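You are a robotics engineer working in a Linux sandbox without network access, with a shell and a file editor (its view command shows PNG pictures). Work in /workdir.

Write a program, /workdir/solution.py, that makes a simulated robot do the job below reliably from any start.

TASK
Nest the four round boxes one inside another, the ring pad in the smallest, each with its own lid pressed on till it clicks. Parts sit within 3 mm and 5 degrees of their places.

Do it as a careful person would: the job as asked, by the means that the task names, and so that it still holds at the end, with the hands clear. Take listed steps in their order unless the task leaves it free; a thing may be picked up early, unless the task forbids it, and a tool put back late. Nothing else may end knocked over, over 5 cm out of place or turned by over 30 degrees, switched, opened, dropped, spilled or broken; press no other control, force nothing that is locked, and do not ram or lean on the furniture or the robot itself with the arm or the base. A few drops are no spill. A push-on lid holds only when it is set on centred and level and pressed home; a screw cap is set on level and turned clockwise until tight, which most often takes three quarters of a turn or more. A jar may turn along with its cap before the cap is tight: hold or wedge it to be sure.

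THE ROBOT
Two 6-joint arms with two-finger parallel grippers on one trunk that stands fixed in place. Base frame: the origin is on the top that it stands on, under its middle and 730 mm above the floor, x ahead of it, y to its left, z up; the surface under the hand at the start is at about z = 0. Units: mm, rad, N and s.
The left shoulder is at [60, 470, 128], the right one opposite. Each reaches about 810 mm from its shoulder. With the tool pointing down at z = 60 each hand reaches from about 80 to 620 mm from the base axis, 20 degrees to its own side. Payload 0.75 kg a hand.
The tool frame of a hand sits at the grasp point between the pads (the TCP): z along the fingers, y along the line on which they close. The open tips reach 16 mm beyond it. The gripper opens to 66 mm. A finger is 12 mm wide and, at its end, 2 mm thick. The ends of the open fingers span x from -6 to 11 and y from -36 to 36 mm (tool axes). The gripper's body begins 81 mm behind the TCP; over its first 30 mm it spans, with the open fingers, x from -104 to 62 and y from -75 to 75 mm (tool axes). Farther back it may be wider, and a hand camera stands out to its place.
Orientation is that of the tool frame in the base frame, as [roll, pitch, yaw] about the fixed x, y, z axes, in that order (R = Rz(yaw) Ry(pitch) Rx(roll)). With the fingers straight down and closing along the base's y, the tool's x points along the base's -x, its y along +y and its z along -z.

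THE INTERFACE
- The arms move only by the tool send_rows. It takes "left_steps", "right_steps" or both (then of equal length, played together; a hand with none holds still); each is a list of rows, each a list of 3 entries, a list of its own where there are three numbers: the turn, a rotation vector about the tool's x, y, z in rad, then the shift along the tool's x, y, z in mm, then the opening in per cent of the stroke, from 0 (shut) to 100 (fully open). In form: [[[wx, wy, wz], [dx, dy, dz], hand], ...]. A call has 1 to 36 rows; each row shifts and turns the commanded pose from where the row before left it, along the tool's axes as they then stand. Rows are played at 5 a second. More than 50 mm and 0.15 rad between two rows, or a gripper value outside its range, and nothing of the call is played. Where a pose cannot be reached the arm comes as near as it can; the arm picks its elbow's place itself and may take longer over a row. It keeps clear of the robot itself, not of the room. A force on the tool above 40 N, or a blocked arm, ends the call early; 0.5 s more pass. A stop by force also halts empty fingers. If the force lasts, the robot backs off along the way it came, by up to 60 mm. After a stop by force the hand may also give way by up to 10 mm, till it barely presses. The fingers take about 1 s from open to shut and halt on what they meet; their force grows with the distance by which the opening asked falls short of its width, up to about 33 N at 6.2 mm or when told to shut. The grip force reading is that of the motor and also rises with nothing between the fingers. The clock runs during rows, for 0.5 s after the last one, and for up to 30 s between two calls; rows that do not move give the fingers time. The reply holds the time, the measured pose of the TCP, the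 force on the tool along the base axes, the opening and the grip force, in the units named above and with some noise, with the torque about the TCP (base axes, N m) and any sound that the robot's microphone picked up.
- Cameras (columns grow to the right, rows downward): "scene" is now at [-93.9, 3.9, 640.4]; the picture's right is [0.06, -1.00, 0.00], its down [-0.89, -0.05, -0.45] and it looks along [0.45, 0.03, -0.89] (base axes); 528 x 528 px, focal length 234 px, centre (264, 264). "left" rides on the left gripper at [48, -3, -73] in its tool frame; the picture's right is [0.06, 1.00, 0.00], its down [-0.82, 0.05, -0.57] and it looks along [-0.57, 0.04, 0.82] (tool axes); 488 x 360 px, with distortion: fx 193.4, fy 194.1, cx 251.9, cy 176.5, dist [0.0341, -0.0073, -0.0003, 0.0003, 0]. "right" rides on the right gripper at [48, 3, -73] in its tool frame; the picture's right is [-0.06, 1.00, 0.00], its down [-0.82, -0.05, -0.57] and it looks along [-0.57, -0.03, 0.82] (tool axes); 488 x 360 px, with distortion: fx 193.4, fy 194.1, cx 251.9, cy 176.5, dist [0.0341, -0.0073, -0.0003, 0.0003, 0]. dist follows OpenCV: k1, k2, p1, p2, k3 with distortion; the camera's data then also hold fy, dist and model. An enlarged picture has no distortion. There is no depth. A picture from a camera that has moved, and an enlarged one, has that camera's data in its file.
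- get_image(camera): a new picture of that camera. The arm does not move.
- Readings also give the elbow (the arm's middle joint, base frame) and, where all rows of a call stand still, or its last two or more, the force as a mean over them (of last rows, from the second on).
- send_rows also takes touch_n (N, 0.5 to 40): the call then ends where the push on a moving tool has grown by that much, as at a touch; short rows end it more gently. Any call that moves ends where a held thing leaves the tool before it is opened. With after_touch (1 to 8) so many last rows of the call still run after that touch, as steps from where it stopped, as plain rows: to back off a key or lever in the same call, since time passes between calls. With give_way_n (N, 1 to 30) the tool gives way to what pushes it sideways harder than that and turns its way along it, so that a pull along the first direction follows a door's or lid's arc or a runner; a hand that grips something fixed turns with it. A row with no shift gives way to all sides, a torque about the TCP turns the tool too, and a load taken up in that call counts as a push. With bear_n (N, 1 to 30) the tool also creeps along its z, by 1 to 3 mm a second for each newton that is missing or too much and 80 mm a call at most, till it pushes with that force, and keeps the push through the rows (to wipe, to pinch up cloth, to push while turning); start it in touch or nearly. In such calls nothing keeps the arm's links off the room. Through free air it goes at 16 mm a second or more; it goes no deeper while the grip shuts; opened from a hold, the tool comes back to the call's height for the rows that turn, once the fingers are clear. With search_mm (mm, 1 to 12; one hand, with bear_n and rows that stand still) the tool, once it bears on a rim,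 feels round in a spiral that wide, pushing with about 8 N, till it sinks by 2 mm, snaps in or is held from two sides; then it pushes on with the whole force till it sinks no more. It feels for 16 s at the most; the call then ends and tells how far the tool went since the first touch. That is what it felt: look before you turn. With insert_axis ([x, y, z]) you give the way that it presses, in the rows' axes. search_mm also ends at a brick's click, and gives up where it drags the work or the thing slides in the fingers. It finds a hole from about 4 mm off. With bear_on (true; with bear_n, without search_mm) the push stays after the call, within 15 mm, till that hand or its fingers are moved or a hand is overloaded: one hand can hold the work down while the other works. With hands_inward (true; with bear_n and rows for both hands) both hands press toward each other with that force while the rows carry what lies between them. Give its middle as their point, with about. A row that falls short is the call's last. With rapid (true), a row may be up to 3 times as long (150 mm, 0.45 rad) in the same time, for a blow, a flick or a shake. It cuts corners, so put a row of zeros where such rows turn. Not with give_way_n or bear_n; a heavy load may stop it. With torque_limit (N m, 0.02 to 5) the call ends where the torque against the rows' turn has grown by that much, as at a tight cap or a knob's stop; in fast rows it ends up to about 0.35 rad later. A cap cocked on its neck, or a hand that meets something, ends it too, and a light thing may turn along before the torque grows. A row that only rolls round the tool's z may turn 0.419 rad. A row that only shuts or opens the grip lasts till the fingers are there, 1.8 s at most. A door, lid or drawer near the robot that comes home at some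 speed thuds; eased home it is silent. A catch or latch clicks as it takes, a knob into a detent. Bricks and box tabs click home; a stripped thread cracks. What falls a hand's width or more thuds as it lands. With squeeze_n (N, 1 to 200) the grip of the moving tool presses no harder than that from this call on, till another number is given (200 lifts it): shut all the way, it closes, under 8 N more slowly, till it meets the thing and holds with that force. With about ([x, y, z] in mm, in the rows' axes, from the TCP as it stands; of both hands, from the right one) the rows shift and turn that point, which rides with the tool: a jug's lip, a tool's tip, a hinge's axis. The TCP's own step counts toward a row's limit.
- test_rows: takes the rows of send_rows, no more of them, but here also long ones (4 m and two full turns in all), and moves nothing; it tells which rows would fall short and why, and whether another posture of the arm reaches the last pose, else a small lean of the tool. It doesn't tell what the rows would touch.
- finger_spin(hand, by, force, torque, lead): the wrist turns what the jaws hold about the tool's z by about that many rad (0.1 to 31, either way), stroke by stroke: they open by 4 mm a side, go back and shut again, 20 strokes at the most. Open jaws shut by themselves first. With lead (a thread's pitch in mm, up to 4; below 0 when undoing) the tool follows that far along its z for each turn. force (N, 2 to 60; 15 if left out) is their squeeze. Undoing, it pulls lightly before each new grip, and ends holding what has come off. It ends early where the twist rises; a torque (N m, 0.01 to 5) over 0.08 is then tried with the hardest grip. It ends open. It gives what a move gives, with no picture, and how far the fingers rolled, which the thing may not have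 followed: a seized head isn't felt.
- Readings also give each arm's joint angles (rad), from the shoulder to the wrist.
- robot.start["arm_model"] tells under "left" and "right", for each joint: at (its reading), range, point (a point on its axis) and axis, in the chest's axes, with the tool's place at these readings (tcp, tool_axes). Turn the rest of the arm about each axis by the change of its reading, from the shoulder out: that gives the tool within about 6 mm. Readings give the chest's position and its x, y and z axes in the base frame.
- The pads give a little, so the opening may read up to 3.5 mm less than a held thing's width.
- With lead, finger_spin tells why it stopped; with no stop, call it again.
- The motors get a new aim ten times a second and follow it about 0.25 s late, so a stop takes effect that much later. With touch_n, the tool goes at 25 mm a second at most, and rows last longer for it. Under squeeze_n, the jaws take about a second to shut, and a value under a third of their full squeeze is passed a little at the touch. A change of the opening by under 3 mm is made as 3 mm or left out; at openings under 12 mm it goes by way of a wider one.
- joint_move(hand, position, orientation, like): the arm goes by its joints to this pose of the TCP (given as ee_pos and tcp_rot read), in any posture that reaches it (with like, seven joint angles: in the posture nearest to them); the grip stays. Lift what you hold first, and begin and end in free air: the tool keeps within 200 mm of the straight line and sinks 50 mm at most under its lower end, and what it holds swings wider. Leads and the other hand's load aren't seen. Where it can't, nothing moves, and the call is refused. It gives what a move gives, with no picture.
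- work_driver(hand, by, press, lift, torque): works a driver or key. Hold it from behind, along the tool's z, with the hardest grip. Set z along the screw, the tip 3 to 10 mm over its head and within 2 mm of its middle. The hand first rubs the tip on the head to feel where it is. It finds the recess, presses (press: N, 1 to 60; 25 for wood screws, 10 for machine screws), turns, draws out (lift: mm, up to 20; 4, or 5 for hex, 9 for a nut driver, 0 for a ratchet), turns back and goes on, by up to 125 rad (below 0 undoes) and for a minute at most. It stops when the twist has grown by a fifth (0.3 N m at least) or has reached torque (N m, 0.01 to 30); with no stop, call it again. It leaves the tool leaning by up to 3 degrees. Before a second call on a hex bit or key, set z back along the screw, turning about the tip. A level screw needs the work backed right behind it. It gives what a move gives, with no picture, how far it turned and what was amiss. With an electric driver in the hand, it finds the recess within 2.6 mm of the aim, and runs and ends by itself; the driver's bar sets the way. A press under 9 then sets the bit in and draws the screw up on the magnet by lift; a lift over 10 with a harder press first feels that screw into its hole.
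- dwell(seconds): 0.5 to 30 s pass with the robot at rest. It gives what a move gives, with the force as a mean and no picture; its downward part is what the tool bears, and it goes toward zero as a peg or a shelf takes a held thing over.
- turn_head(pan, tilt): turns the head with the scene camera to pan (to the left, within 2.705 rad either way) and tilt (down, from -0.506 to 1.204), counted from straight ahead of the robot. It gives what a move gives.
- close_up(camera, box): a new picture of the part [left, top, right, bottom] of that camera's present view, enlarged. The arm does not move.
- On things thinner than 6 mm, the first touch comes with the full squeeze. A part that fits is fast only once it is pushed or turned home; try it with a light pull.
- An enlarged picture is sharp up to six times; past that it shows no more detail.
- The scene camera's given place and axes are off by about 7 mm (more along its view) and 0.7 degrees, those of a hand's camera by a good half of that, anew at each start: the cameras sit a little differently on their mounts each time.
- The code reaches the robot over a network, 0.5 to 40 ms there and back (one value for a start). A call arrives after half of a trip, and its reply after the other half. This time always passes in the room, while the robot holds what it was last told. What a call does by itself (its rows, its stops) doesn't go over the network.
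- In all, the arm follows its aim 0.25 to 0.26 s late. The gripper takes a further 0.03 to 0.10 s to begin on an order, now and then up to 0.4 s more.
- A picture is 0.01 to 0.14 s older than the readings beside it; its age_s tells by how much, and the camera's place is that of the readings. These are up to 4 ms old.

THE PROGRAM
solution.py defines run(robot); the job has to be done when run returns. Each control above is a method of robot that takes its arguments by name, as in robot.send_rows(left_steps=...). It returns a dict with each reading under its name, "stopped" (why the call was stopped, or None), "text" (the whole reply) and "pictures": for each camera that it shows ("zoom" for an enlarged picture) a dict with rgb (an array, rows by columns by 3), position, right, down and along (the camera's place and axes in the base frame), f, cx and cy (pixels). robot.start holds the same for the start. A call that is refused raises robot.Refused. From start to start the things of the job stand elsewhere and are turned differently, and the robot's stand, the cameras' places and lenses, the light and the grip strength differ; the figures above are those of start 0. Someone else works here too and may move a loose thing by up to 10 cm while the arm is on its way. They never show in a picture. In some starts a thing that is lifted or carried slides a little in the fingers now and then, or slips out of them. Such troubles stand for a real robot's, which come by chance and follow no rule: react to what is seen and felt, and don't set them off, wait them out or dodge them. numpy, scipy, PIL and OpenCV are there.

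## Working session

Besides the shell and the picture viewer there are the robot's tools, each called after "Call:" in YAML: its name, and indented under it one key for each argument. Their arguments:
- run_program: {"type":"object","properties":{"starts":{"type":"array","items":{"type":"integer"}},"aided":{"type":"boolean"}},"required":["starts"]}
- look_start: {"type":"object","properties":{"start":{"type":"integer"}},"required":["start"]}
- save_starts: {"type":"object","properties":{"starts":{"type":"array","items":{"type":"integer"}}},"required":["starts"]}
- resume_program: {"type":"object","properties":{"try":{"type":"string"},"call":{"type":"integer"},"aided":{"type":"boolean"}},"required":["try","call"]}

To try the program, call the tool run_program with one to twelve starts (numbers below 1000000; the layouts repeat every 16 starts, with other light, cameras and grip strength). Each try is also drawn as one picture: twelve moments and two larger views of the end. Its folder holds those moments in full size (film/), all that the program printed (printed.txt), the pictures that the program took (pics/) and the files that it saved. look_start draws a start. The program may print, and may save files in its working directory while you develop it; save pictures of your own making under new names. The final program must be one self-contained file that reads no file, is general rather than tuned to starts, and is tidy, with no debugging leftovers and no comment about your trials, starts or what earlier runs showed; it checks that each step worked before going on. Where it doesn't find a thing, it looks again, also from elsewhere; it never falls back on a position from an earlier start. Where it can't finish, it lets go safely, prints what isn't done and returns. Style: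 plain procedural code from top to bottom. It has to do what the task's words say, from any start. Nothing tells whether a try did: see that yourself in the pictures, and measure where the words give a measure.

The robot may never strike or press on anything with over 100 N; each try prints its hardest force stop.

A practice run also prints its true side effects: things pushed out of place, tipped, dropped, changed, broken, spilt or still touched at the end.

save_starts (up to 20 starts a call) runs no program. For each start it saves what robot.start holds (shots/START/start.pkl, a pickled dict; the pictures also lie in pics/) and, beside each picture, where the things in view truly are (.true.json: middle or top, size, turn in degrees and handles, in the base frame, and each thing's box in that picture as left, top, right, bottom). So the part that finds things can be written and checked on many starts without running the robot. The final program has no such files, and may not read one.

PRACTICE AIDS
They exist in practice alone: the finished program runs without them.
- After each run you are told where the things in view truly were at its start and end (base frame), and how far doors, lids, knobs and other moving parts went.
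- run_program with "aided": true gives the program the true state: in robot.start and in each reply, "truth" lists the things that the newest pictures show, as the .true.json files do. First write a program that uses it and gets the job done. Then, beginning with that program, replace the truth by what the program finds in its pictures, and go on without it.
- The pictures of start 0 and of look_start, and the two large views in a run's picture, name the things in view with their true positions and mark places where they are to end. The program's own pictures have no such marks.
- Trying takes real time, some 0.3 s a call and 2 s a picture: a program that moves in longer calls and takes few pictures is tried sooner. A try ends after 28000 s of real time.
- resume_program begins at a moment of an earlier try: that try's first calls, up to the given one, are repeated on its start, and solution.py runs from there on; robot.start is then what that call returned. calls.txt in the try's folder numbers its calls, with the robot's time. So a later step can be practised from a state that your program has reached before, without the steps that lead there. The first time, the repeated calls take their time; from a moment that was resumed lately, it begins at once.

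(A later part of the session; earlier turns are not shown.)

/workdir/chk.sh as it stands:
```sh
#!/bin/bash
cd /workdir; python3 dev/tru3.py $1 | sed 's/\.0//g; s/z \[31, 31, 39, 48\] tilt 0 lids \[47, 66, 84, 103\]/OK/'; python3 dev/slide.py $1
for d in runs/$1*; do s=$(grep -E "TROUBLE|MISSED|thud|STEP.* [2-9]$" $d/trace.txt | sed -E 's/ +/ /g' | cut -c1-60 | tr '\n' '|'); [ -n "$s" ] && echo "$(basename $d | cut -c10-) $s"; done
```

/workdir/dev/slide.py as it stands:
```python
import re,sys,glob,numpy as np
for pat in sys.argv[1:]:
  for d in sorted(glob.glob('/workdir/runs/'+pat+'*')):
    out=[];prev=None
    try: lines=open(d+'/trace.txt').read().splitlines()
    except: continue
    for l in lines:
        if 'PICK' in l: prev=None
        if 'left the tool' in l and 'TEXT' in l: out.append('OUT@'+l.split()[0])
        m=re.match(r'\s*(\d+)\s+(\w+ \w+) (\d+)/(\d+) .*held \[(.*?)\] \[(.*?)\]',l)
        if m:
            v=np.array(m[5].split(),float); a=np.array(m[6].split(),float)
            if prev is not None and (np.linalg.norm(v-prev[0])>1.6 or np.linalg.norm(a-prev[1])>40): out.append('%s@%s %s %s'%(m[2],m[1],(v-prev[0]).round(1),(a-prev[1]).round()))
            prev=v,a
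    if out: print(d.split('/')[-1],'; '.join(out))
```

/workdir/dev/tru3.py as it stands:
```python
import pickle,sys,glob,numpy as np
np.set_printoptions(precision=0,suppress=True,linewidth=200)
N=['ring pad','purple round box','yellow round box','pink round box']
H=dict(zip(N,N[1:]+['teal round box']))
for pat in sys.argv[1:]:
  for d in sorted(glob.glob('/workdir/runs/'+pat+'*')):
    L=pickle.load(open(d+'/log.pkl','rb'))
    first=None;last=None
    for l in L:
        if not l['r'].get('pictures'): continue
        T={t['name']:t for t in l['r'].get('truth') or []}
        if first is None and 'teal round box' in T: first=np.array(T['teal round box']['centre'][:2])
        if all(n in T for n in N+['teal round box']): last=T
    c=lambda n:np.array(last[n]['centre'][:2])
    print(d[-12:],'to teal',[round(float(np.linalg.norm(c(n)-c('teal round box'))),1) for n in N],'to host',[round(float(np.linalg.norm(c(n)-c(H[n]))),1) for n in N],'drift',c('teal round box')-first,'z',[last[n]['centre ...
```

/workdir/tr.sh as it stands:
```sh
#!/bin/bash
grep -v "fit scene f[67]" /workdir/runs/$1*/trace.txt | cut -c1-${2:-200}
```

```bash
cd /workdir; cat src/p4.py
```

```text
# ---------------------------------------------------------------- taking and setting down

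def rise(world, hand, height, speed=45):
    p = hand.p + height * UP
    move(world, hand, p, within_reach(hand, p, hand.R), speed)


def settle(world, hand, p, R, tolerance, tries):
    """Bring the hand as near to a pose as its friction allows."""
    for _ in range(tries):
        if apart(p, hand.p) > tolerance or abs(p[2] - hand.p[2]) > 1.5:
            move(world, hand, p, R, 20)


def pick(world, part, plan):
    """Close in on the part under the hand's camera and grip it."""
    hand, grasp = plan.hand, plan.grasp

    def pose(height):
        p, R = tool_pose(grasp, plan.taking, part.p + height * part.R[:, 2], part.R[:, 2])
        return p, within_reach(hand, p, R)

    trace('PICK', part.name, hand.name, 'lean', grasp.lean, 'side', grasp.side, 'bearings', plan.taking, plan.bearing, 'cost', plan.cost)
    hand.opening, hand.grasp = grasp.opening, grasp
    reach_out(world, hand, *pose(60))
    if part.r < SMALL and overhang(world, part.p)[0] > -8 and container_of(world, part) is None:
        check_rest(world, hand, part)
    loosen(world, part, [3, 3, 2, 0.04, 0.04, 0.001])
    for height, reach in ((27, 9), (0, 3)):
        check_place(world, hand, part, reach)
        move(world, hand, *pose(height), 45)
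    settle(world, hand, *pose(0), 1.5, 2)
    set_opening(world, hand, 0, squeeze_n=grasp.squeeze)
    trace('gap', hand.gap, 'of', grasp.width)
    if not 0.4 * grasp.width < hand.gap < grasp.width + 3:
        raise RuntimeError(f'the fingers missed the {part.name}')
    # The fingers centre and align the part in the direction in which they close.
    across = hand.R[:, 1]
    p = part.p + across * ((hand.p + hand.R @ grasp.foot - part.p) @ across)
    axis = unit(part.R[:, 2] - across * (part.R[:, 2] @ across))
    put(world, part, p, turn_onto(part.R[:, 2], axis) @ part.R, hold_doubt(hand, 2), hand)
    hand.load, part.placed = part, False


def load_pose(plan, foot):
    """The hand's pose that holds its load level with the foot at this place."""
    hand = plan.hand
    held = Record(lean=plan.grasp.lean, foot=(hand.load.p - hand.p) @ hand.R, axis=hand.load.R[:, 2] @ hand.R)
    p, R = tool_pose(held, plan.bearing, foot)
    for _ in range(3):
        R = within_reach(hand, p, R)
        p = foot - R @ held.foot
    return p, R


def bring(world, plan, target, spot, heights):
    """Lift the load and lower it by stages to spot(height), looking at it and the target at each."""
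    hand = plan.hand
    rise(world, hand, 30)
    check_load(world, hand, reach=9)
    travel(world, hand, *load_pose(plan, spot(heights[0])))
    for height in heights[1:]:
        check_load(world, hand, [target])
        move(world, hand, *load_pose(plan, spot(height)), 35)
    check_load(world, hand, [target], 3)


def let_go(world, hand):
    """Open the fingers and draw them up and away."""
    part, hand.load = hand.load, None
    put(world, part, part.p, np.eye(3), [2, 2, 2, 0.04, 0.04, 0.001])
    for box in known_parts(world):
        if is_inside(part, box):
            jostle(world, box, 2)
    set_opening(world, hand, hand.grasp.release)
    rise(world, hand, 40)


def set_down(world, plan, spot, tolerance):
    """Lower the load onto its spot, and again if it lands too far off."""
    hand = plan.hand
    for _ in range(5):
        settle(world, hand, *load_pose(plan, spot + 4 * UP), tolerance + 0.3, 2)
        move(world, hand, *load_pose(plan, spot - 1.5 * UP), 15, learn=False)
        if apart(hand.load.p, spot) < tolerance:
            break
    let_go(world, hand)


def set_aside(world, part, *onward):
    """Stand a part, held already or not, on a free spot of the board."""
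    plan = best_detour(world, part, *onward)
    hand = plan.hand
    trace('ASIDE', part.name, plan.foot, plan.cost)
    if part.holder is None:
        pick(world, part, plan)
        rise(world, hand, 30)
        check_load(world, hand, reach=9)
    reach_out(world, hand, *load_pose(plan, plan.foot + 20 * UP))
    set_down(world, plan, plan.foot, 3)
    check_place(world, hand, part, 9, scene=True)


def fetch(world, part, *goal):
    """Grip a part so that it can go to the goal, first standing it elsewhere if that takes another hand or grasp."""
    for _ in range(3):
        plan = best_plan(world, part, *goal)
        if plan.cost < np.inf:
            pick(world, part, plan)
            return plan
        set_aside(world, part, *goal)
    raise RuntimeError(f'no hand can take the {part.name} to its place')


def press(world, hand):
    """Push straight down, harder and harder, till the lid clicks."""
    start = hand.command.q
    bend = -jacobian(hand.p, true_pose(hand, hand.q)[2], hand.joints)[2]
    bend /= bend @ bend
    for depth in np.arange(3, 40, 2.5):
        if not world.clicked:
            play(world, hand, [start + (depth - 1.25) * bend] + [start + depth * bend] * 2)
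            trace('press', depth, hand.p, hand.force, world.clicked)
    move(world, hand, hand.p, hand.R, learn=False)


# ---------------------------------------------------------------- the steps of the job

def slack(part, box):
    """How far off the middle of a box a part may stand. An open box only has to leave room for its lid."""
    return box.inner - part.r - 4.5 if part.kind == 'box' else 2.5


def off_middle(part, box):
    """The heart of a closed box lies between its own middle and that of its contents, so errors do not add up."""
    return apart(part.p + part.heart, box.p)


def check_nested(world, hand, part, box, tolerance=np.inf):
    """Note and tell whether the part stands on the box's floor, near enough to its middle."""
    check_place(world, hand, part, 8, [box], True)
    trace('RESULT', part.name, part.p + part.heart - floor_of(box) - part.under * UP, tilt_of(part))
    stands = container_of(world, part) is box and stands_flat(world, part)
    part.placed = stands and off_middle(part, box) < min(tolerance, slack(part, box))
    if part.placed and part.under:
        world.parts[box.colour + ' lid'].heart = 0.55 * level(part.p + part.heart - box.p)
    return part.placed


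def hover_over(world, box):
    """Take a hand to where it looks into a box and can reach down into it. Gives that hand."""
    probe = Record(name=box.name, kind='probe', r=15, h=0, p=rim_of(box) + 8 * UP, R=np.eye(3), holder=None)
    plan = best_plan(world, probe, probe.p)
    if plan.cost == np.inf:
        raise RuntimeError(f'no hand can reach into the {box.name}')
    plan.hand.opening, plan.hand.grasp = plan.grasp.opening, plan.grasp
    reach_out(world, plan.hand, *tool_pose(plan.grasp, plan.taking, probe.p + 27 * UP))
    return plan.hand


def poke(world, hand, points):
    """Lead the shut fingertips through these points till they are held up, and lift them. Gives how far they got."""
    R = hand.R
    set_opening(world, hand, 0)
    for p in points:
        move(world, hand, p, R, 20, learn=False)
        if hand.p[2] > p[2] + 4.5:
            break
    reached = hand.p
    rise(world, hand, 45)
    set_opening(world, hand, 45)
    return reached


def lower_pad(world, pad, box):
    """Lower the pad into the box as far as the fingers can go, and let it slide down. Gives the hand."""
    plan = fetch(world, pad, rim_of(box) - 7 * UP, 40)
    hand = plan.hand
    bring(world, plan, box, lambda height: rim_of(box) + height * UP, (35, 15, 4))
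    settle(world, hand, *load_pose(plan, rim_of(box) + 4 * UP), 0.7, 4)
    depth = hand.p[2] - pad.p[2] - 1.5 - 5 * np.sin(abs(plan.grasp.lean))
    move(world, hand, *load_pose(plan, rim_of(box) - depth * UP), 12, learn=False)
    trace('pad', pad.p - rim_of(box), depth)
    let_go(world, hand)
    return hand


def press_pad(world, hand, pad, box):
    """Push the fingertips into the box, and tell whether the pad is home: it then stops them just under the rim."""
    pad.known = False
    check_place(world, hand, box, 8, scene=True)
    way = hand.R[:, 2] / -hand.R[2, 2]
    reached = poke(world, hand, [rim_of(box) + depth * way for depth in (-18, 8, 11, 14)])
    trace('RESULT pad felt at', reached - floor_of(box))
    return -1.5 < (rim_of(box) - reached)[2] < 6.5


def insert_pad(world, pad, box):
    """Put the pad into the box and press it home. A pad that is not in sight may have fallen in already."""
    if pad.known or not press_pad(world, hover_over(world, box), pad, box):
        look_for(world, pad)
        if not press_pad(world, lower_pad(world, pad, box), pad, box):
            raise RuntimeError(f'the {pad.name} does not sit in the {box.name}')
    del world.parts[pad.name]


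def nudge(world, box, outer):
    """Push an open box from within towards the middle of the one that it stands in, if it needs that."""
    hand = hover_over(world, box)
    if not check_nested(world, hand, box, outer):
        way = unit(level(outer.p - box.p))
        start = rim_of(box) + (box.inner - 16) * way
        poke(world, hand, [start + 15 * UP, start - 10 * UP, start - 10 * UP + (off_middle(box, outer) + 4) * way])
        put(world, box, floor_of(outer) - 4 * way, np.eye(3), [3, 3, 1, 0.01, 0.01, 0.001])
        check_nested(world, hand, box, outer)


def nest_open_box(world, box, outer):
    """Stand an open box in the next one, off the middle by the room that the outer finger needs."""
    if container_of(world, box) is outer and stands_flat(world, box):
        nudge(world, box, outer)
        return
    plan = fetch(world, box, floor_of(outer), outer.h - 20, SHY)
    aside = SHY * unit(level(floor_of(outer) - load_pose(plan, floor_of(outer))[0]))

    def spot(height):
        return floor_of(outer) + height * UP + aside * (1 - 0.6 * ramp(height, 25, outer.h))

    clear = safe_height(world, plan.hand) - (plan.hand.p - box.p + floor_of(outer))[2]
    bring(world, plan, outer, spot, (clear, outer.h - 15, 22, 5))
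    set_down(world, plan, spot(0), 1.4)
    check_nested(world, plan.hand, box, outer)


def slide_home(world, hand, lid):
    """Slide the closed nest by its knob back to where the scene camera first saw it, if the work has shifted it."""
    sight = world.eye.R @ world.first_sight
    shift = level(world.eye.p + sight * (BOARD - world.eye.p[2]) / sight[2] - lid.p)
    trace('HOME', shift)
    if length(shift) < 10:
        settle(world, hand, hand.p + shift, hand.R, 1.0, 3)


def close_box(world, lid, box):
    """Slide the lid onto its box and press till it clicks. From then on the lid stands for the closed box."""
    seat = lid.h - FLOOR
    plan = fetch(world, lid, rim_of(box) - seat * UP, 40)
    hand, outer = plan.hand, container_of(world, box) or box

    def spot(height):
        return rim_of(box) + height * UP + 0.35 * ramp(height, 4, 15) * level(outer.p - box.p)

    world.clicked = False
    bring(world, plan, box, spot, (35, 15, 4))
    try:
        for _ in range(4):
            settle(world, hand, *load_pose(plan, spot(4)), 0.7, 4)
            move(world, hand, *load_pose(plan, spot(-7.5)), 12, learn=False)
            trace('lid', lid.p - rim_of(box))
            if lid.p[2] < spot(-4)[2]:
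                move(world, hand, *load_pose(plan, spot(-seat)), 12, learn=False)
                trace('lid', lid.p - rim_of(box))
                press(world, hand)
                break
            move(world, hand, *load_pose(plan, spot(12)), 20)
            loosen(world, box, [2, 2, 0.5, 0.005, 0.005, 0.001])
            check_load(world, hand, [box])
    finally:
        if world.clicked:
            lid.under = box.h - seat
            for part in with_contents(world, box):
                del world.parts[part.name]
    if not world.clicked:
        raise RuntimeError(f'the {lid.name} did not click')
    if box.name == 'teal box':
        slide_home(world, hand, lid)
    let_go(world, hand)
    check_place(world, hand, lid, 5, scene=True)
    trace('CLOSED', lid.name, lid.p - box.p - lid.under * UP, tilt_of(lid))
    if tilt_of(lid) > 0.07 or abs(lid.p[2] - lid.under - box.p[2]) > 3:
        raise RuntimeError(f'the {lid.name} is not level on its box')


def centre_closed_box(world, lid, outer):
    """Take a closed box by its knob and stand it in the middle of the next one."""
    def spot(height):
        return floor_of(outer) - lid.heart + (lid.under + height) * UP

    inside = is_inside(lid, outer)
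    plan = fetch(world, lid, spot(0), 10 if inside else outer.h + 10)
    if inside:
        rise(world, plan.hand, 5, 15)
        check_load(world, plan.hand, [outer])
    else:
        bring(world, plan, outer, spot, (105, outer.h + 8, 20, 5))
    set_down(world, plan, spot(0), 0.6)
    check_nested(world, plan.hand, lid, outer, 1.0 + 0.4 * world.repeats)


# ---------------------------------------------------------------- the job

STEPS = [(insert_pad, 'grey pad', 'purple box', 'the ring pad in the purple box'),
         (close_box, 'purple lid', 'purple box', 'the lid on the purple box'),
         (nest_open_box, 'pink box', 'teal box', 'the pink box in the teal one'),
         (nest_open_box, 'yellow box', 'pink box', 'the yellow box in the pink one'),
         (centre_closed_box, 'purple lid', 'yellow box', 'the purple box in the middle of the yellow one'),
         (close_box, 'yellow lid', 'yellow box', 'the lid on the yellow box'),
         (centre_closed_box, 'yellow lid', 'pink box', 'the yellow box in the middle of the pink one'),
         (close_box, 'pink lid', 'pink box', 'the lid on the pink box'),
         (centre_closed_box, 'pink lid', 'teal box', 'the pink box in the middle of the teal one'),
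         (close_box, 'teal lid', 'teal box', 'the lid on the teal box')]


def new_part(world, name):
    """A part's pose is that of its foot. Under a lid that is on hangs its box; not_at lists where it was missed."""
    colour, kind = name.split()
    r, top, inner, h = SHAPES[name]
    return Record(name=name, colour=colour, kind=kind, r=r, top=top, inner=inner, h=h, under=0.0, known=False,
                  placed=False, heart=np.zeros(3), not_at=[], holder=None, base=np.eye(3),
                  slot=new_slot(world, np.ones(6)))


def new_hand(world, name):
    """An arm's model, its camera, and what it holds."""
    start = world.robot.start
    model, chest = start['arm_model'][name], np.array(start['chest position'])
    points = np.array(model['point'])[JOINTS] + chest
    p = np.array(start[name + '_ee_pos'])
    R = Rotation.from_euler('xyz', start[name + '_tcp_rot']).as_matrix()
    eye = given_eye(start['pictures'][name])
    return Record(name=name, axes=unit(np.array(model['axis'])[JOINTS]), points=points, shoulder=points[1],
                  at=np.array(model['at'])[JOINTS], q=np.array(model['at'])[JOINTS],
                  tcp=np.array(model['tcp']) + chest, tool=nearest_rotation(model['tool_axes']),
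                  mount=Record(p=R.T @ (eye.p - p) - TIP, R=R.T @ eye.R), eye=Record(name=name),
                  slot=new_slot(world, ARM_DOUBT), opening=STROKE, gap=STROKE, load=None, grasp=None, parked=True,
                  ready=False, friction=new_friction())


def new_world(robot):
    world = Record(robot=robot, state=np.zeros(0), cov=np.zeros((0, 0)), clicked=False, fallen=None, repeats=0)
    world.gains = {'scene': board_balance(robot.start['pictures']['scene'])}
    world.hands = [new_hand(world, name) for name in ('left', 'right')]
    world.parts = {name: new_part(world, name) for name in SHAPES}
    world.eye = Record(name='scene', slot=new_slot(world, np.ones(6)))
    eye = given_eye(robot.start['pictures']['scene'])
    put(world, world.eye, eye.p, eye.R, [6, 6, 7, 0.01, 0.01, 0.01])
    return world


def open_steps(world):
    """What is left to do. A part drops out of the world once it is pressed home or a lid has closed over it."""
    left = [(step, world.parts[name], world.parts[target], words) for step, name, target, words in STEPS
            if name in world.parts and target in world.parts]
    return [(step, part, box, words) for step, part, box, words in left
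            if step is close_box or not part.placed or off_middle(part, box) > slack(part, box)]


def is_unsteady(world, box):
    """The smallest box is filled and closed where it stands, so it has to stand level and well on the board."""
    return box.r < SMALL and (tilt_of(box) > 0.1 or overhang(world, box.p)[0] > -5)


def get_ready(world):
    """Find the fingertips, the parts and the arms' errors."""
    for hand in world.hands:
        if not hand.ready:
            find_fingertips(world, hand)
    look_for(world, world.parts['teal box'])
    for hand in world.hands:
        if not hand.ready:
            find_arm(world, hand)
            hand.ready = True
    world.first_sight = (world.parts['teal box'].p - world.eye.p) @ world.eye.R


def clear_hands(world):
    """Put down what is held, and take both hands away from the work."""
    for hand in world.hands:
        if hand.load is not None and hand.gap < 0.4 * hand.grasp.width:
            lose_load(world, hand)
        if hand.load is None and hand.opening == 0 and hand.gap > 1:
            set_opening(world, hand, hand.grasp.release)
        park(world, hand)
        take_command(world, hand, rest_place(hand))
        if hand.load is not None:
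            survey(world)
            set_aside(world, hand.load)
            park(world, hand)


def clear_fallen_lid(world, lid):
    """A lid that slipped out near the boxes may lie askew on or against them. If so, stand it on a free spot."""
    views = [take(world, world.eye, level(lid.p) + 170 * RING + 60 * UP)] + look_down(world, lid.p)
    if len(views) == 2 and search(world, views, lid, [ways_to_land(views, lid)]) and not stands_flat(world, lid):
        trace('FALLEN', lid.name, lid.p, tilt_of(lid), '%d/%d' % (lid.met, lid.expected))
        set_aside(world, lid)
    for hand in world.hands:
        park(world, hand)


def run(robot):
    robot = logged(robot)  # trace(
    world = new_world(robot)
    setbacks, last = 0, None
    for _ in range(40):
        try:
            if setbacks:
                clear_hands(world)
            if world.fallen is not None and setbacks < 4:
                clear_fallen_lid(world, world.fallen)
            world.fallen = None
            if not all(hand.ready for hand in world.hands):
                get_ready(world)
            survey(world)
            if not open_steps(world):
                break
            step, part, box, words = open_steps(world)[0]
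            world.repeats, last = world.repeats + 1 if words == last else 0, words
            if world.repeats > 6:
                break
            trace('STEP', words, world.repeats); checkpoint(world, '%s_%s_%d' % (step.__name__, part.colour, world.repeats))
            if setbacks >= 2:
                confirm(world, box)
                confirm(world, part)
            look_for(world, box)
            if step is not insert_pad:
                look_for(world, part)
            if is_unsteady(world, box):
                set_aside(world, box)
            else:
                step(world, part, box)
            setbacks = 0
        except Exception as trouble:
            print(f'Setback: {trouble}')
            trace('TROUBLE', trouble)
            setbacks += 1
        finally:  # trace(
            save_logs(robot)  # trace(
    for _ in range(3):
        try:
            clear_hands(world)
            break
        except Exception as trouble:
            print(f'Setback while clearing the hands: {trouble}')
    for *_, words in open_steps(world):
        print(f'Not done: {words}')
    save_logs(robot)  # trace(
```

```bash
cd /workdir; cat src/p2.py; ./mk.sh; python3 dev/replay.py 068_start934015 137 137 own | head -30
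```

```text
# ---------------------------------------------------------------- moving

def new_friction():
    """A joint rests short of its command by an offset, a share of its load, and a band in the way it came."""
    lag = np.array([[0, 0, 2.2], [5.5, -25, 16.3], [-5.2, 0, 6.5], [0, 0, 2.4], [0, 0, 4.1], [0, 0, 2.0]]) / 1000
    return Record(lag=lag, cov=np.array([np.diag(0.2 * np.abs(row) + [0.001, 0, 0]) ** 2 for row in lag]))


def lag_terms(hand, q, way):
    load = np.r_[1, abs(weight_levers(hand, q)[0]), 1, 1, 1, 1]
    return np.c_[np.ones(6), load, load * way]


def command_for(hand, q, way):
    return q + np.sum(hand.friction.lag * lag_terms(hand, q, way), axis=1)


def learn_friction(hand, goal, way):
    friction = hand.friction
    for j, row in enumerate(lag_terms(hand, goal, way)):
        friction.cov[j] += np.diag([0.0005, 0, 0.0002]) ** 2
        if way[j]:
            gain = friction.cov[j] @ row / (row @ friction.cov[j] @ row + 0.0028 ** 2)
            friction.lag[j] += gain * np.clip(goal[j] - hand.q[j], -0.01, 0.01)
            friction.cov[j] -= np.outer(gain, row @ friction.cov[j])


def note(world, reply):
    """Take in a reply's readings."""
    for hand in world.hands:
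        R = Rotation.from_euler('xyz', reply[hand.name + '_tcp_rot']).as_matrix()
        q = solve(read_pose, hand, np.array(reply[hand.name + '_ee_pos']), R,
                  np.array(reply[hand.name + '_joint angles'])[JOINTS])
        keep = 0.85 * np.exp(-length(q - hand.q) / 0.4)
        nearby = slice(hand.slot.stop - 6, hand.slot.stop)
        world.state[nearby] *= keep
        world.cov[nearby, :] *= keep
        world.cov[:, nearby] *= keep
        world.cov[nearby, nearby] += np.diag(ARM_DOUBT[-6:] ** 2) * (1 - keep ** 2)
        hand.q, hand.gap = q, reply[hand.name + '_finger_gap']
        hand.force = np.array(reply[hand.name + '_ft_force'])
    heard = ' '.join(line for line in reply['text'].lower().splitlines() if line.startswith('heard'))
    world.clicked |= 'snap' in heard or 'click' in heard
    refresh(world)


def lose_load(world, hand):
    part, hand.load = hand.load, None
    put(world, part, part.p, np.eye(3), np.ones(6))
    part.known = False
    teal = world.parts.get('teal box')
    if part.kind == 'lid' and teal is not None and apart(part.p, teal.p) < teal.r + part.r + 30:
        world.fallen = part
        jostle(world, teal, 3)


def play(world, hand, commands, **options):
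    """Command these joint angles, one set a row."""
    rows = []
    for q in commands:
        p, R = read_pose(hand, q)[:2]
        shift, spin = p - hand.command.p, turn_vector(R @ hand.command.R.T)
        count = int(max(length(shift) / 48, length(spin) / 0.14)) + 1
        for i in range(count):
            axes = turn(spin * i / count) @ hand.command.R
            rows.append([(spin @ axes / count).tolist(), (shift @ axes / count).tolist(), hand.opening / STROKE * 100])
        hand.command = Record(p=p, R=R, q=q)
    hand.parked = False
    for first in range(0, len(rows), 36):
        reply = world.robot.send_rows(**{hand.name + '_steps': rows[first:first + 36]}, **options)
        note(world, reply)
        why = reply['stopped'] or ('out of reach' in reply['text'] and 'a pose is out of reach')
        if why:
            p, R = read_pose(hand, hand.q)[:2]
            hand.command = Record(p=p, R=R, q=hand.q)
            if hand.load is not None and 'left the tool' in why:
                lose_load(world, hand)
            raise RuntimeError(f'the {hand.name} arm was stopped: {why}')


def follow(world, hand, path, learn=True):
    """Move the joints along the path, leading each by its friction, and leave them at ease."""
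    start, turning_point, way = hand.q, hand.q.copy(), np.zeros(6)
    commands = []
    for q in path:
        moving = np.abs(q - turning_point) > 0.0004
        way = np.where(moving, np.sign(q - turning_point), way)
        turning_point = np.where(moving, q, turning_point)
        if not commands:
            commands.append(command_for(hand, start, 0.7 * way))
        commands.append(command_for(hand, q, way))
    play(world, hand, commands + commands[-1:] * 2 + [command_for(hand, path[-1], 0.2 * way)])
    trace_move(world, hand, start, path[-1], way, commands[-1], learn)
    if learn:
        learn_friction(hand, path[-1], way)


def straight(hand, p, R, speed, start=None):
    """Joint angles along a straight line, one set a row, easing in and out."""
    q = hand.q if start is None else start
    p0, R0 = true_pose(hand, q)[:2]
    spin = turn_vector(R @ R0.T)
    count = int(max(length(p - p0), 250 * length(spin)) / (0.2 * speed) * 1.3) + 2
    path = []
    for t in np.linspace(0, 1, count + 1)[1:]:
        t -= 0.8 * np.sin(2 * np.pi * t) / (2 * np.pi) * (0.4 if t < 0.5 else 1)
        q = solve(true_pose, hand, p0 + t * (p - p0), turn(t * spin) @ R0, q)
        path.append(q)
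    return path


def move(world, hand, p, R, speed=60, learn=True):
    follow(world, hand, straight(hand, p, R, speed), learn)


def set_opening(world, hand, opening, **options):
    hand.opening = opening
    play(world, hand, [hand.command.q] * 3, **options)


def bearing_of(hand, p):
    return np.arctan2(*(p - hand.shoulder)[1::-1])


def stretch(hand, p, R):
    return length(p - WRIST * R[:, 2] - hand.shoulder)


def within_reach(hand, p, R):
    """The tool's axes, leaning outwards as far as it takes to reach p."""
    outwards = turn(0.01 * np.cross(unit(level(p - hand.shoulder)), UP))
    for _ in range(90):
        if stretch(hand, p, R) <= REACH:
            break
        R = outwards @ R
    return R


def safe_height(world, hand):
    """How high the fingertips must be for hand and load to pass over everything."""
    top = max([BOARD] + [around(part, 0)[:, 2].max() + (KNOB_H if part.kind == 'lid' else 0)
                         for part in known_parts(world) if part.holder is None])
    if hand.load is None:
        return max(top + 35, 140)
    load = hand.load
    return top + 22 + load.under + (hand.p - load.p) @ load.R[:, 2] + load.r * np.sin(tilt_of(load))


def travel(world, hand, p, R):
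    """Go up, across and down to a pose."""
    height = safe_height(world, hand)
    speed = 200 if hand.load is None else 130
    path = [hand.q]
    if hand.p[2] < height - 3:
        above = level(hand.p) + height * UP
        path += straight(hand, above, within_reach(hand, above, hand.R), speed * 0.7)
    above = level(p) + max(height, p[2]) * UP
    bearing = bearing_of(hand, above)
    roll = turn_vector(aim(bearing).T @ turn_onto(R[:, 2], -UP) @ R)[2]
    mirror = hand.axes[0, 2]
    start, guess = path[-1], np.array([mirror * bearing, 0.2, 1.3, 0, 1.6, mirror * roll])
    end = solve(true_pose, hand, above, within_reach(hand, above, R), guess)
    count = int(np.max(np.abs(end - start) * [550, 450, 350, 250, 250, 250]) / (0.2 * speed)) + 3
    for t in (1 - np.cos(np.linspace(0, np.pi, count + 1)[1:])) / 2:
        q = start + t * (end - start)
        p_now, R_now = true_pose(hand, q)[:2]
        if p_now[2] < height - 4:
            p_now[2] = height - 4
            q = solve(true_pose, hand, p_now, within_reach(hand, p_now, R_now), q)
        path.append(q)
    if p[2] < height - 1:
        path += straight(hand, p, R, speed * 0.6, path[-1])
    follow(world, hand, path)


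def rest_place(hand):
    return hand.shoulder * [1, 1, 0] + [270, -0.04 * hand.shoulder[1], 200]


def park(world, hand):
    """Take a hand out of the way."""
    if not hand.parked:
        travel(world, hand, rest_place(hand) - 16 * UP, aim(0))
        hand.parked = True


def reach_out(world, hand, p, R):
    """Travel to a pose, with the other hand out of the way."""
    for other in world.hands:
        if other is not hand:
            park(world, other)
    travel(world, hand, p, R)


def take_command(world, hand, p):
    """Go to a pose by the joints; that also makes the commanded pose known."""
    R = aim(bearing_of(hand, p))
    note(world, world.robot.joint_move(hand=hand.name, position=p.tolist(), like=np.insert(hand.q, 2, 0).tolist(),
                                       orientation=Rotation.from_matrix(R).as_euler('xyz').tolist()))
    hand.command = Record(p=p, R=R, q=solve(read_pose, hand, p, R, hand.q))


def find_fingertips(world, hand):
    """Set the white balance of the hand's camera, and place it by where it sees the corners of the fingertips."""
    for opening, inwards in ((42, 0), (27, 0.25), (52, 0.5), (34, -0.3)):
        take_command(world, hand, rest_place(hand) - [0, inwards * hand.shoulder[1], 0])
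        set_opening(world, hand, opening)
        picture = world.robot.close_up(camera=hand.name, box=[150, 70, 350, 218])['pictures']['zoom']
        view = new_view(picture, hand.mount)
        world.gains[hand.name] = finger_balance(view.rgb)
        rgb = cv2.GaussianBlur(view.rgb * world.gains[hand.name], (0, 0), 1.0)
        bright = rgb.max(2)
        between = (np.median(bright[:120]) + np.median(bright[-50:, :60])) / 2
        dark = ((bright < between) & (np.ptp(rgb, axis=2) < 0.3 * bright + 5)).astype(np.float32)
        rays, misfit = [], 0
        for side in (-1, 1):
            corner = project(view, np.array([5, side * hand.gap / 2, 0]))
            wedge = np.zeros((41, 41), np.uint8)
            fill_hull(wedge, project(view, finger_points(hand.gap, side, 0.2, 28)) - corner + 20)
            match = cv2.matchTemplate(dark, wedge.astype(np.float32) / 255, cv2.TM_SQDIFF) / wedge.size
            left, top = np.maximum(corner - 85, 0).astype(int)
            least, _, at, _ = cv2.minMaxLoc(match[top:top + 130, left:left + 130])
            ray = hand.mount.R @ np.r_[(np.add(at, [left + 20, top + 20]) - view.centre) / view.f, 1]
            rays.append(ray / ray[2])
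            misfit = max(misfit, least)
        skew, span, _ = rays[1] - rays[0]
        place = [5, 0, 0] - np.mean(rays, axis=0) * (hand.gap + 0.35) / span
        trace('tips', hand.name, misfit, skew / span, place - hand.mount.p)
        if misfit < 0.08 and abs(skew / span) < 0.03 and length(place - hand.mount.p) < 18:
            hand.mount.p, hand.parked = place, inwards <= 0
            refresh(world)
            return
    raise RuntimeError(f'the {hand.name} camera does not show the fingertips')
Setback: the grey pad is not where it should be
Setback: the purple box is not where it should be
  137    fit right f476 teb:33/33 pib:112/113 pub:6/145 pil:28/35 pul:82/120
  137    fit right f476 teb:33/33 pib:112/113 pil:28/35 pul:83/120
  137    dz pink box 0.646 0.164
  137    purple lid 83/120 [ 217.8  -148.27   70.58] axis [-3. -1.] held [-0.05 -0.14 16.7 ] [-7.  1.]
  137    purple box 6/145 [ 216.69 -149.12    9.  ] axis [ 0. -0.]
  137 TROUBLE the purple box is not where it should be
```

```bash
cd /workdir; python3 dev/replay.py 068_start934015 120 137 own | head -60; ./tr.sh 068_start934015 | awk '$1>=110 && $1<=175' | grep -v move | cut -c1-200 | head -70
```

```text
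Setback: the grey pad is not where it should be
Setback: the purple box is not where it should be
  120    fit right f488 pul:90/125
  120    purple lid 90/125 [ 480.83 -126.35    9.  ] axis [-0.  0.]
  127 gap 14.200 of 16.000
  130    fit right f432 teb:217/217 pil:65/70 pul:200/259
  130    purple lid 200/259 [ 480.3  -127.61   39.09] axis [5. 2.] held [-0.07 -0.09 16.91] [-7.  2.]
  137    fit right f476 teb:33/33 pib:112/113 pub:6/145 pil:28/35 pul:82/120
  137    fit right f476 teb:33/33 pib:112/113 pil:28/35 pul:83/120
  137    dz pink box 0.646 0.164
  137    purple lid 83/120 [ 217.8  -148.27   70.58] axis [-3. -1.] held [-0.05 -0.14 16.7 ] [-7.  1.]
  137    purple box 6/145 [ 216.69 -149.12    9.  ] axis [ 0. -0.]
  137 TROUBLE the purple box is not where it should be
  117    fit right f485 pul:96/140
  117    dz purple lid -1.687 0.010
  117    purple lid 96/140 [ 481.1  -126.29    8.99] axis [-0.  0.]
  120    fit right f488 pul:90/125
  120    purple lid 90/125 [ 480.83 -126.35    9.  ] axis [-0.  0.]
  127 gap 14.200 of 16.000
  130    fit right f432 teb:217/217 pil:65/70 pul:200/259
  130    purple lid 200/259 [ 480.3  -127.61   39.09] axis [5. 2.] held [-0.07 -0.09 16.91] [-7.  2.]
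  137    fit right f476 teb:33/33 pib:112/113 pub:6/145 pil:28/35 pul:82/120
  137    fit right f476 teb:33/33 pib:112/113 pil:28/35 pul:83/120
  137    dz pink box 0.646 0.164
  137    purple lid 83/120 [ 217.8  -148.27   70.58] axis [-3. -1.] held [-0.05 -0.14 16.7 ] [-7.  1.]
  137    purple box 6/145 [ 216.69 -149.12    9.  ] axis [ 0. -0.]
  137 TROUBLE the purple box is not where it should be
  147    board [346. -42.   9.]
  147    dz pink box 0.747 0.164
  147    dz yellow box 0.554 0.240
  147 MISSED purple box 22 142
  147     cand purple box [ 225. -160.    9.] 0.488
  147     cand purple box [ 210. -165.    9.] 0.230
  147     way purple box [ 218.89 -158.79    8.93] [ 0. -0.] 212/264 beyond -32.894 score 233.200
  147     way purple box [ 218.89 -158.79    8.93] [ 0. -0.] 212/264 beyond -32.895 score 233.200
  147     way purple box [ 219.33 -159.02    7.  ] [ 45. -15.] 224/265 beyond -33.332 score 190.400
  147 ASIDE purple lid [ 300. -280.    9.] 1.040
  164    fit right f488 pib:247/257 pub:240/264 pil:74/79 pul:247/310
  164    dz pink box 0.770 0.164
  164    dz purple lid -0.954 0.005
  164    purple lid 247/310 [ 300.04 -279.18    8.96] axis [-0.  0.]
  169    board [346. -42.   9.]
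  169    dz pink box 0.947 0.164
  169    dz yellow box 0.515 0.241
  169 STEP the lid on the purple box 1
  169 CHECKPOINT close_box_purple_1 call 89
  169 PICK purple lid right lean 0.000 side 0 bearings 0.410 1.098 cost 1.356
  174    fit right f488 pil:46/46 pul:97/137
  174    dz purple lid -1.122 0.009
  174    purple lid 97/137 [ 300.01 -279.21    8.97] axis [0. 0.]
```

View /tmp/m.png

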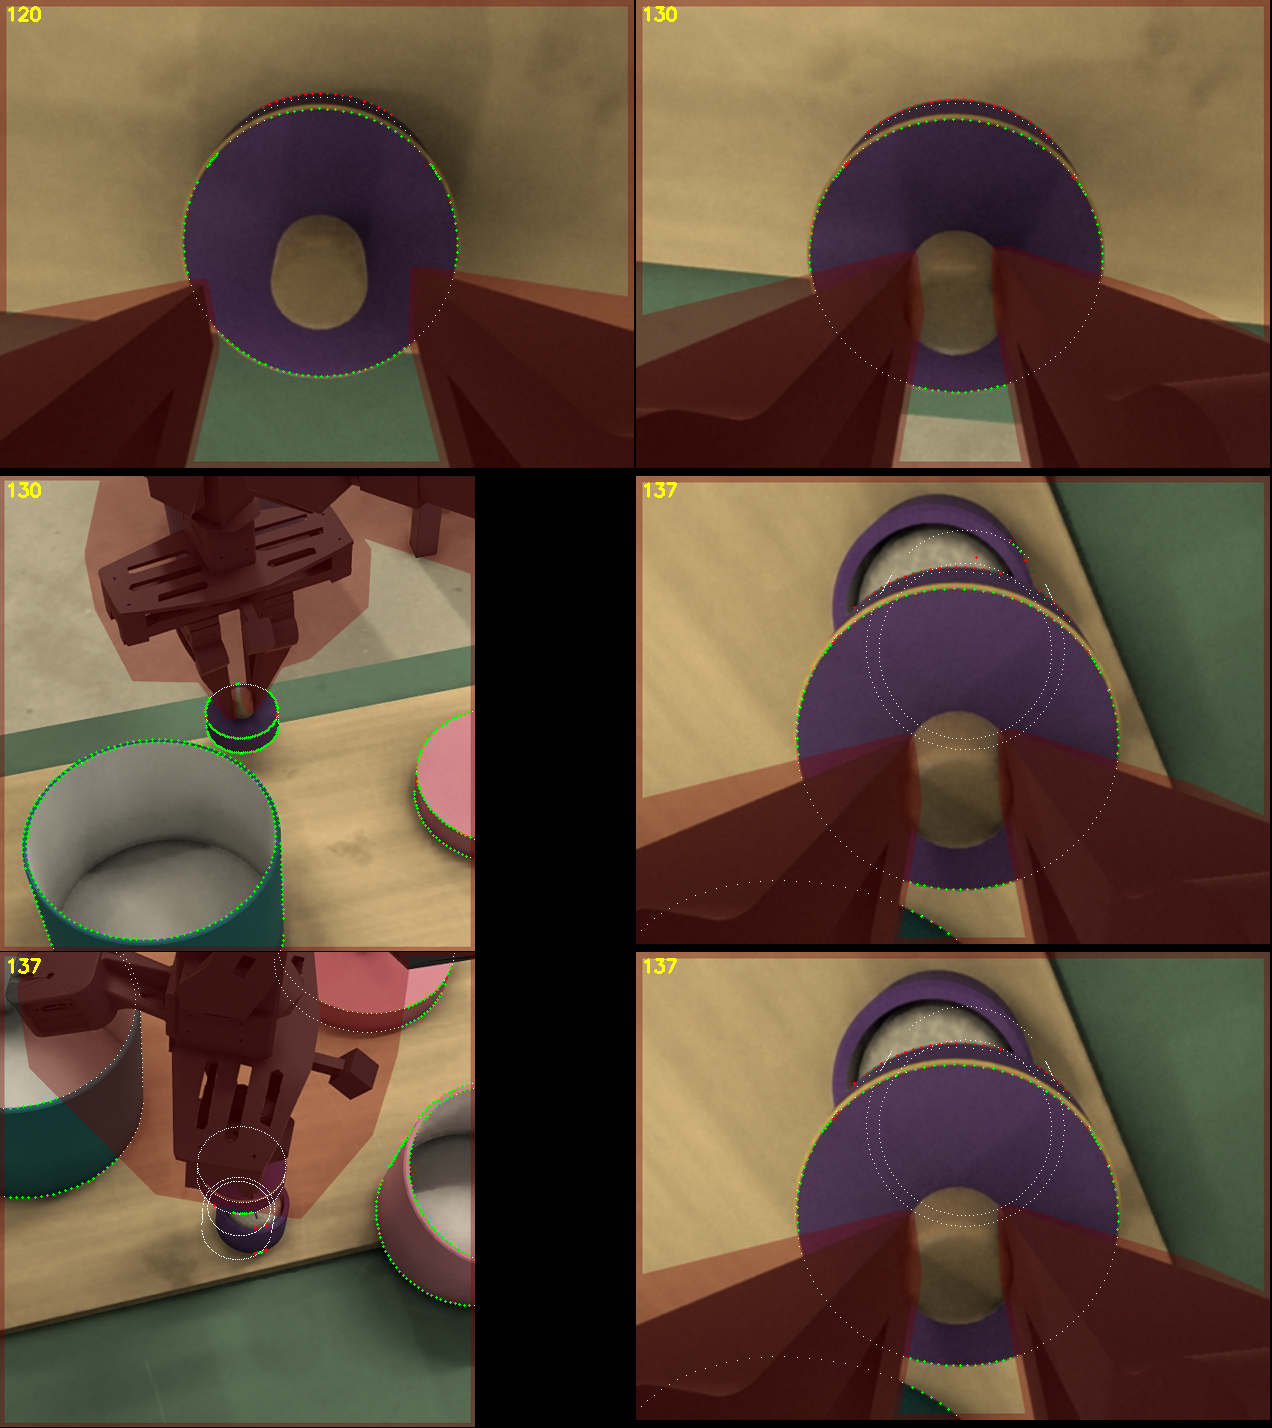

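```bash
cd /workdir; ./tr.sh 068_start934015 | awk '$1>=40 && $1<=117' | cut -c1-200 | grep -v ' way \| dz ' | head -90; ./chk.sh 068 | cut -c1-220
```

```text
   42    move r [251.   69.9  47.2] short [ 0.5 -0.7  0.6] [-0.9 -2.4  2.2 -0.3  0.6  1.3] F [ 1.5  5.4 -0.5] st 553
   42    fit right f485 teb:1/1 tel:10/14 grp:0/144
   42    fit right f485 teb:1/1 tel:10/14
   42    grey pad 0/144 [251.44  69.35   9.01] axis [-0. -0.]
   42     cand grey pad [325.  65.   9.] 0.737
   42     cand grey pad [480. 180.   9.] 0.504
   42     cand grey pad [475. 170.   9.] 0.471
   42     cand grey pad [335.  60.   9.] 0.432
   42     cand grey pad [480. 160.   9.] 0.402
   42     cand grey pad [485. 190.   9.] 0.397
   42    fit right f193 grp:45/145
   42    fit right f193 grp:47/145
   42    fit right f193 grp:44/146
   42    fit right f193 grp:36/127
   42    fit right f193 grp:34/146
   42    fit right f193 grp:21/130
   42    fit right f193 grp:37/145
   42    fit right f193 grp:33/146
   42    fit right f193 grp:30/143
   42    fit right f193 grp:45/145
   42    fit right f193 grp:49/145
   42    fit right f193 grp:75/145
   42    fit right f193 grp:36/145
   42    fit right f193 grp:36/145
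   42    fit right f193 grp:25/135
   42    fit right f193 grp:37/126
   42    fit right f193 grp:33/117
   42    fit right f193 grp:38/77
   42 TROUBLE the grey pad is not where it should be
   51    move r [ 330.4 -452.   183.8] short [-0.3  0.7  0.2] [ 3.8 -1.6  0.8 -1.4  0.  10. ] F [7.9 1.5 3.7] st 384
   52    board [346. -42.   9.]
   52 MISSED grey pad 24 200
   52     cand grey pad [595. 140.   9.] 0.578
   52     cand grey pad [600. 130.   9.] 0.510
   52     cand grey pad [330.  60.   9.] 0.497
   52     cand grey pad [590. 120.   9.] 0.489
   52     cand grey pad [320.  65.   9.] 0.470
   52     cand grey pad [545. -25.   9.] 0.429
   52 STEP the ring pad in the purple box 1
   52 CHECKPOINT insert_pad_grey_1 call 29
   52 PICK grey pad left lean 0.436 side 0 bearings -1.256 -1.062 cost 4.077
   59    move l [323.7  63.7  80.7] short [0.4 0.2 0.2] [-0.6 -0.8  1.  -0.4 -1.7  4.1] F [ 0.4 -0.5  0.6] st 424
   59    fit left f488 teb:38/38 grp:134/144
   59    grey pad 134/144 [323.72  63.48   9.  ] axis [-0.  0.]
   62    move l [323.3  64.4  46.2] short [ 0.4 -0.9  1.6] [-0.  -1.8 -1.6  2.1 -1.3 -0.8] F [-2.6  2.3 -1.6] st 414
   62    fit left f486 teb:10/10 grp:113/144
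   62    grey pad 113/144 [323.49  63.26   9.  ] axis [-0.  0.]
   64    move l [322.5  63.6  20.9] short [ 1.  -0.4 -0. ] [-0.9  1.4 -1.4  0.  -2.4  0.2] F [ 1.  -2.3 -0.5] st 407
   66 gap 33.500 of 35.300
   69    move l [322.1  63.9  48.4] short [-0.  -0.4  2.6] [ 0.1 -6.7  3.1  2.8 -4.4 -3.3] F [ 2.1 -4.6 -3.9] st 414
   69    fit left f488 teb:156/156 yeb:8/8 tel:59/59 pul:12/12 grp:137/155
   69    grey pad 137/155 [322.31  64.06  37.53] axis [ 8. -2.] held [ 4.43  0.18 10.13] [-418.   -0.]
   76    move l [ 216.1 -149.    81.8] short [ 0.3 -1.1 -1. ] [  1.8   7.5 -10.3  -5.9   3.6   1.2] F [-4.4 22.7 -5.5] st 572
   76    fit left f406 teb:3/9 pib:135/139 pub:226/228 pil:58/62 grp:91/103
   76    grey pad 91/103 [ 216.13 -151.07   71.47] axis [ 2. 12.] held [ 4.04  0.18 10.73] [-412.   -2.]
   76    purple box 226/228 [ 216.57 -149.81    9.01] axis [ 0. -0.]
   79    move l [ 215.4 -148.    58.4] short [ 0.6 -1.2  2.8] [ 1.4 -1.3 -4.8 -7.1 -0.   6. ] F [ 1.  -7.5 -0.5] st 568
   79    fit left f467 pib:118/125 pub:155/161 pil:40/43 grp:103/105
   79    grey pad 103/105 [ 215.81 -148.66   46.78] axis [1. 1.] held [ 4.06  0.18 10.94] [-405.   -4.]
   79    purple box 155/161 [ 216.6  -149.62    9.01] axis [ 0. -0.]
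   81    move l [ 215.8 -148.7   51.2] short [ 0.4 -0.3 -0.8] [ 0.5  1.9 -0.5 -3.4 -1.9  3.3] F [-4.6 21.7 -3.9] st 567
   81    fit left f488 pib:119/121 pub:146/155 pil:40/44 grp:95/105
   81    grey pad 95/105 [ 216.21 -149.29   39.39] axis [1. 1.] held [ 4.07  0.21 10.93] [-404.   -4.]
   81    purple box 146/155 [ 216.64 -149.75    9.01] axis [ 0. -0.]
   84    move l [ 216.2 -149.8   37.4] short [-0.   0.6  0.9] [-0.3 -1.4 -1.2  1.   5.  -2.4] F [-0.7  5.1 -2.5] st 565
   84 pad [ 0.05 -0.59 -8.96] 8.031
   88    move l [ 216.3 -150.6   80.7] short [ 0.1  1.1 -3.1] [ 0.4  2.3  4.7 -2.9 -0.4  0. ] F [-2.3  7.5 -4.3] st 574
   88    fit left f488 teb:4/10 pib:111/129 pub:239/266 pil:34/34
   88    purple box 239/266 [ 216.93 -149.19    9.  ] axis [ 0. -0.]
   96    move l [ 213.9 -142.1   55.3] short [-0.8  0.1 -2.5] [ 0.6  4.4 -1.2  2.2  1.2 -2.9] F [  2.1 -10.6   0.6] st 559
   99    move l [ 218.7 -155.5   35.1] short [-0.1  3.2 -8.4] [-0.5 10.7  2.3 -0.5  7.  -1.4] F [  4.5 -24.6   9.4] st 565
  102    move l [ 219.1 -156.    83.8] short [-0.4  0.5 -3.7] [ 0.8  4.   3.1 -1.5 -1.2  3.2] F [-2.   5.  -4.2] st 575
  104 RESULT pad felt at [ 1.82 -6.33 23.13]
  104    board [346. -44.   9.]
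  104 STEP the lid on the purple box 0
  104 CHECKPOINT close_box_purple_0 call 59
  104 PICK purple lid right lean 0.000 side 0 bearings 0.161 1.116 cost 1.647
  112    move l [331.7 451.7 183.5] short [-1.5 -0.5  0.5] [ 0.9 -1.7  0.   1.6  6.5  4. ] F [ 7.5 -1.   3.4] st 384
  117    move r [ 480.8 -128.6   84.5] short [-0.1  1.6  1.2] [ 1.5 -3.6  2.4  2.6 -6.1 -2.9] F [-13.4 -12.4  -7.1] st 570
  117    fit right f485 pul:96/140
  117    purple lid 96/140 [ 481.1  -126.29    8.99] axis [-0.  0.]
_start934012 to teal [7.8, 7.2, 7.2, 7.2] to host [1, 0, 0, 7.2] drift [1. 0.] z [31, 31, 40, 48] tilt 7 lids [47, 66, 24, 28]
_start934015 to teal [0, 1, 0, 0] to host [1, 1, 0, 0] drift [0. 1.] OK
934012  413 TROUBLE the pink lid is not where it should be| 424 TROUBLE the pink lid is not where it should be| 430 STEP the lid on the pink box 2| 435 TROUBLE the pink lid is not where it should be| 441 STEP the lid on 
934015  42 TROUBLE the grey pad is not where it should be| 52 MISSED grey pad 24 200| 137 TROUBLE the purple box is not where it should be| 147 MISSED purple box 22 142|
```

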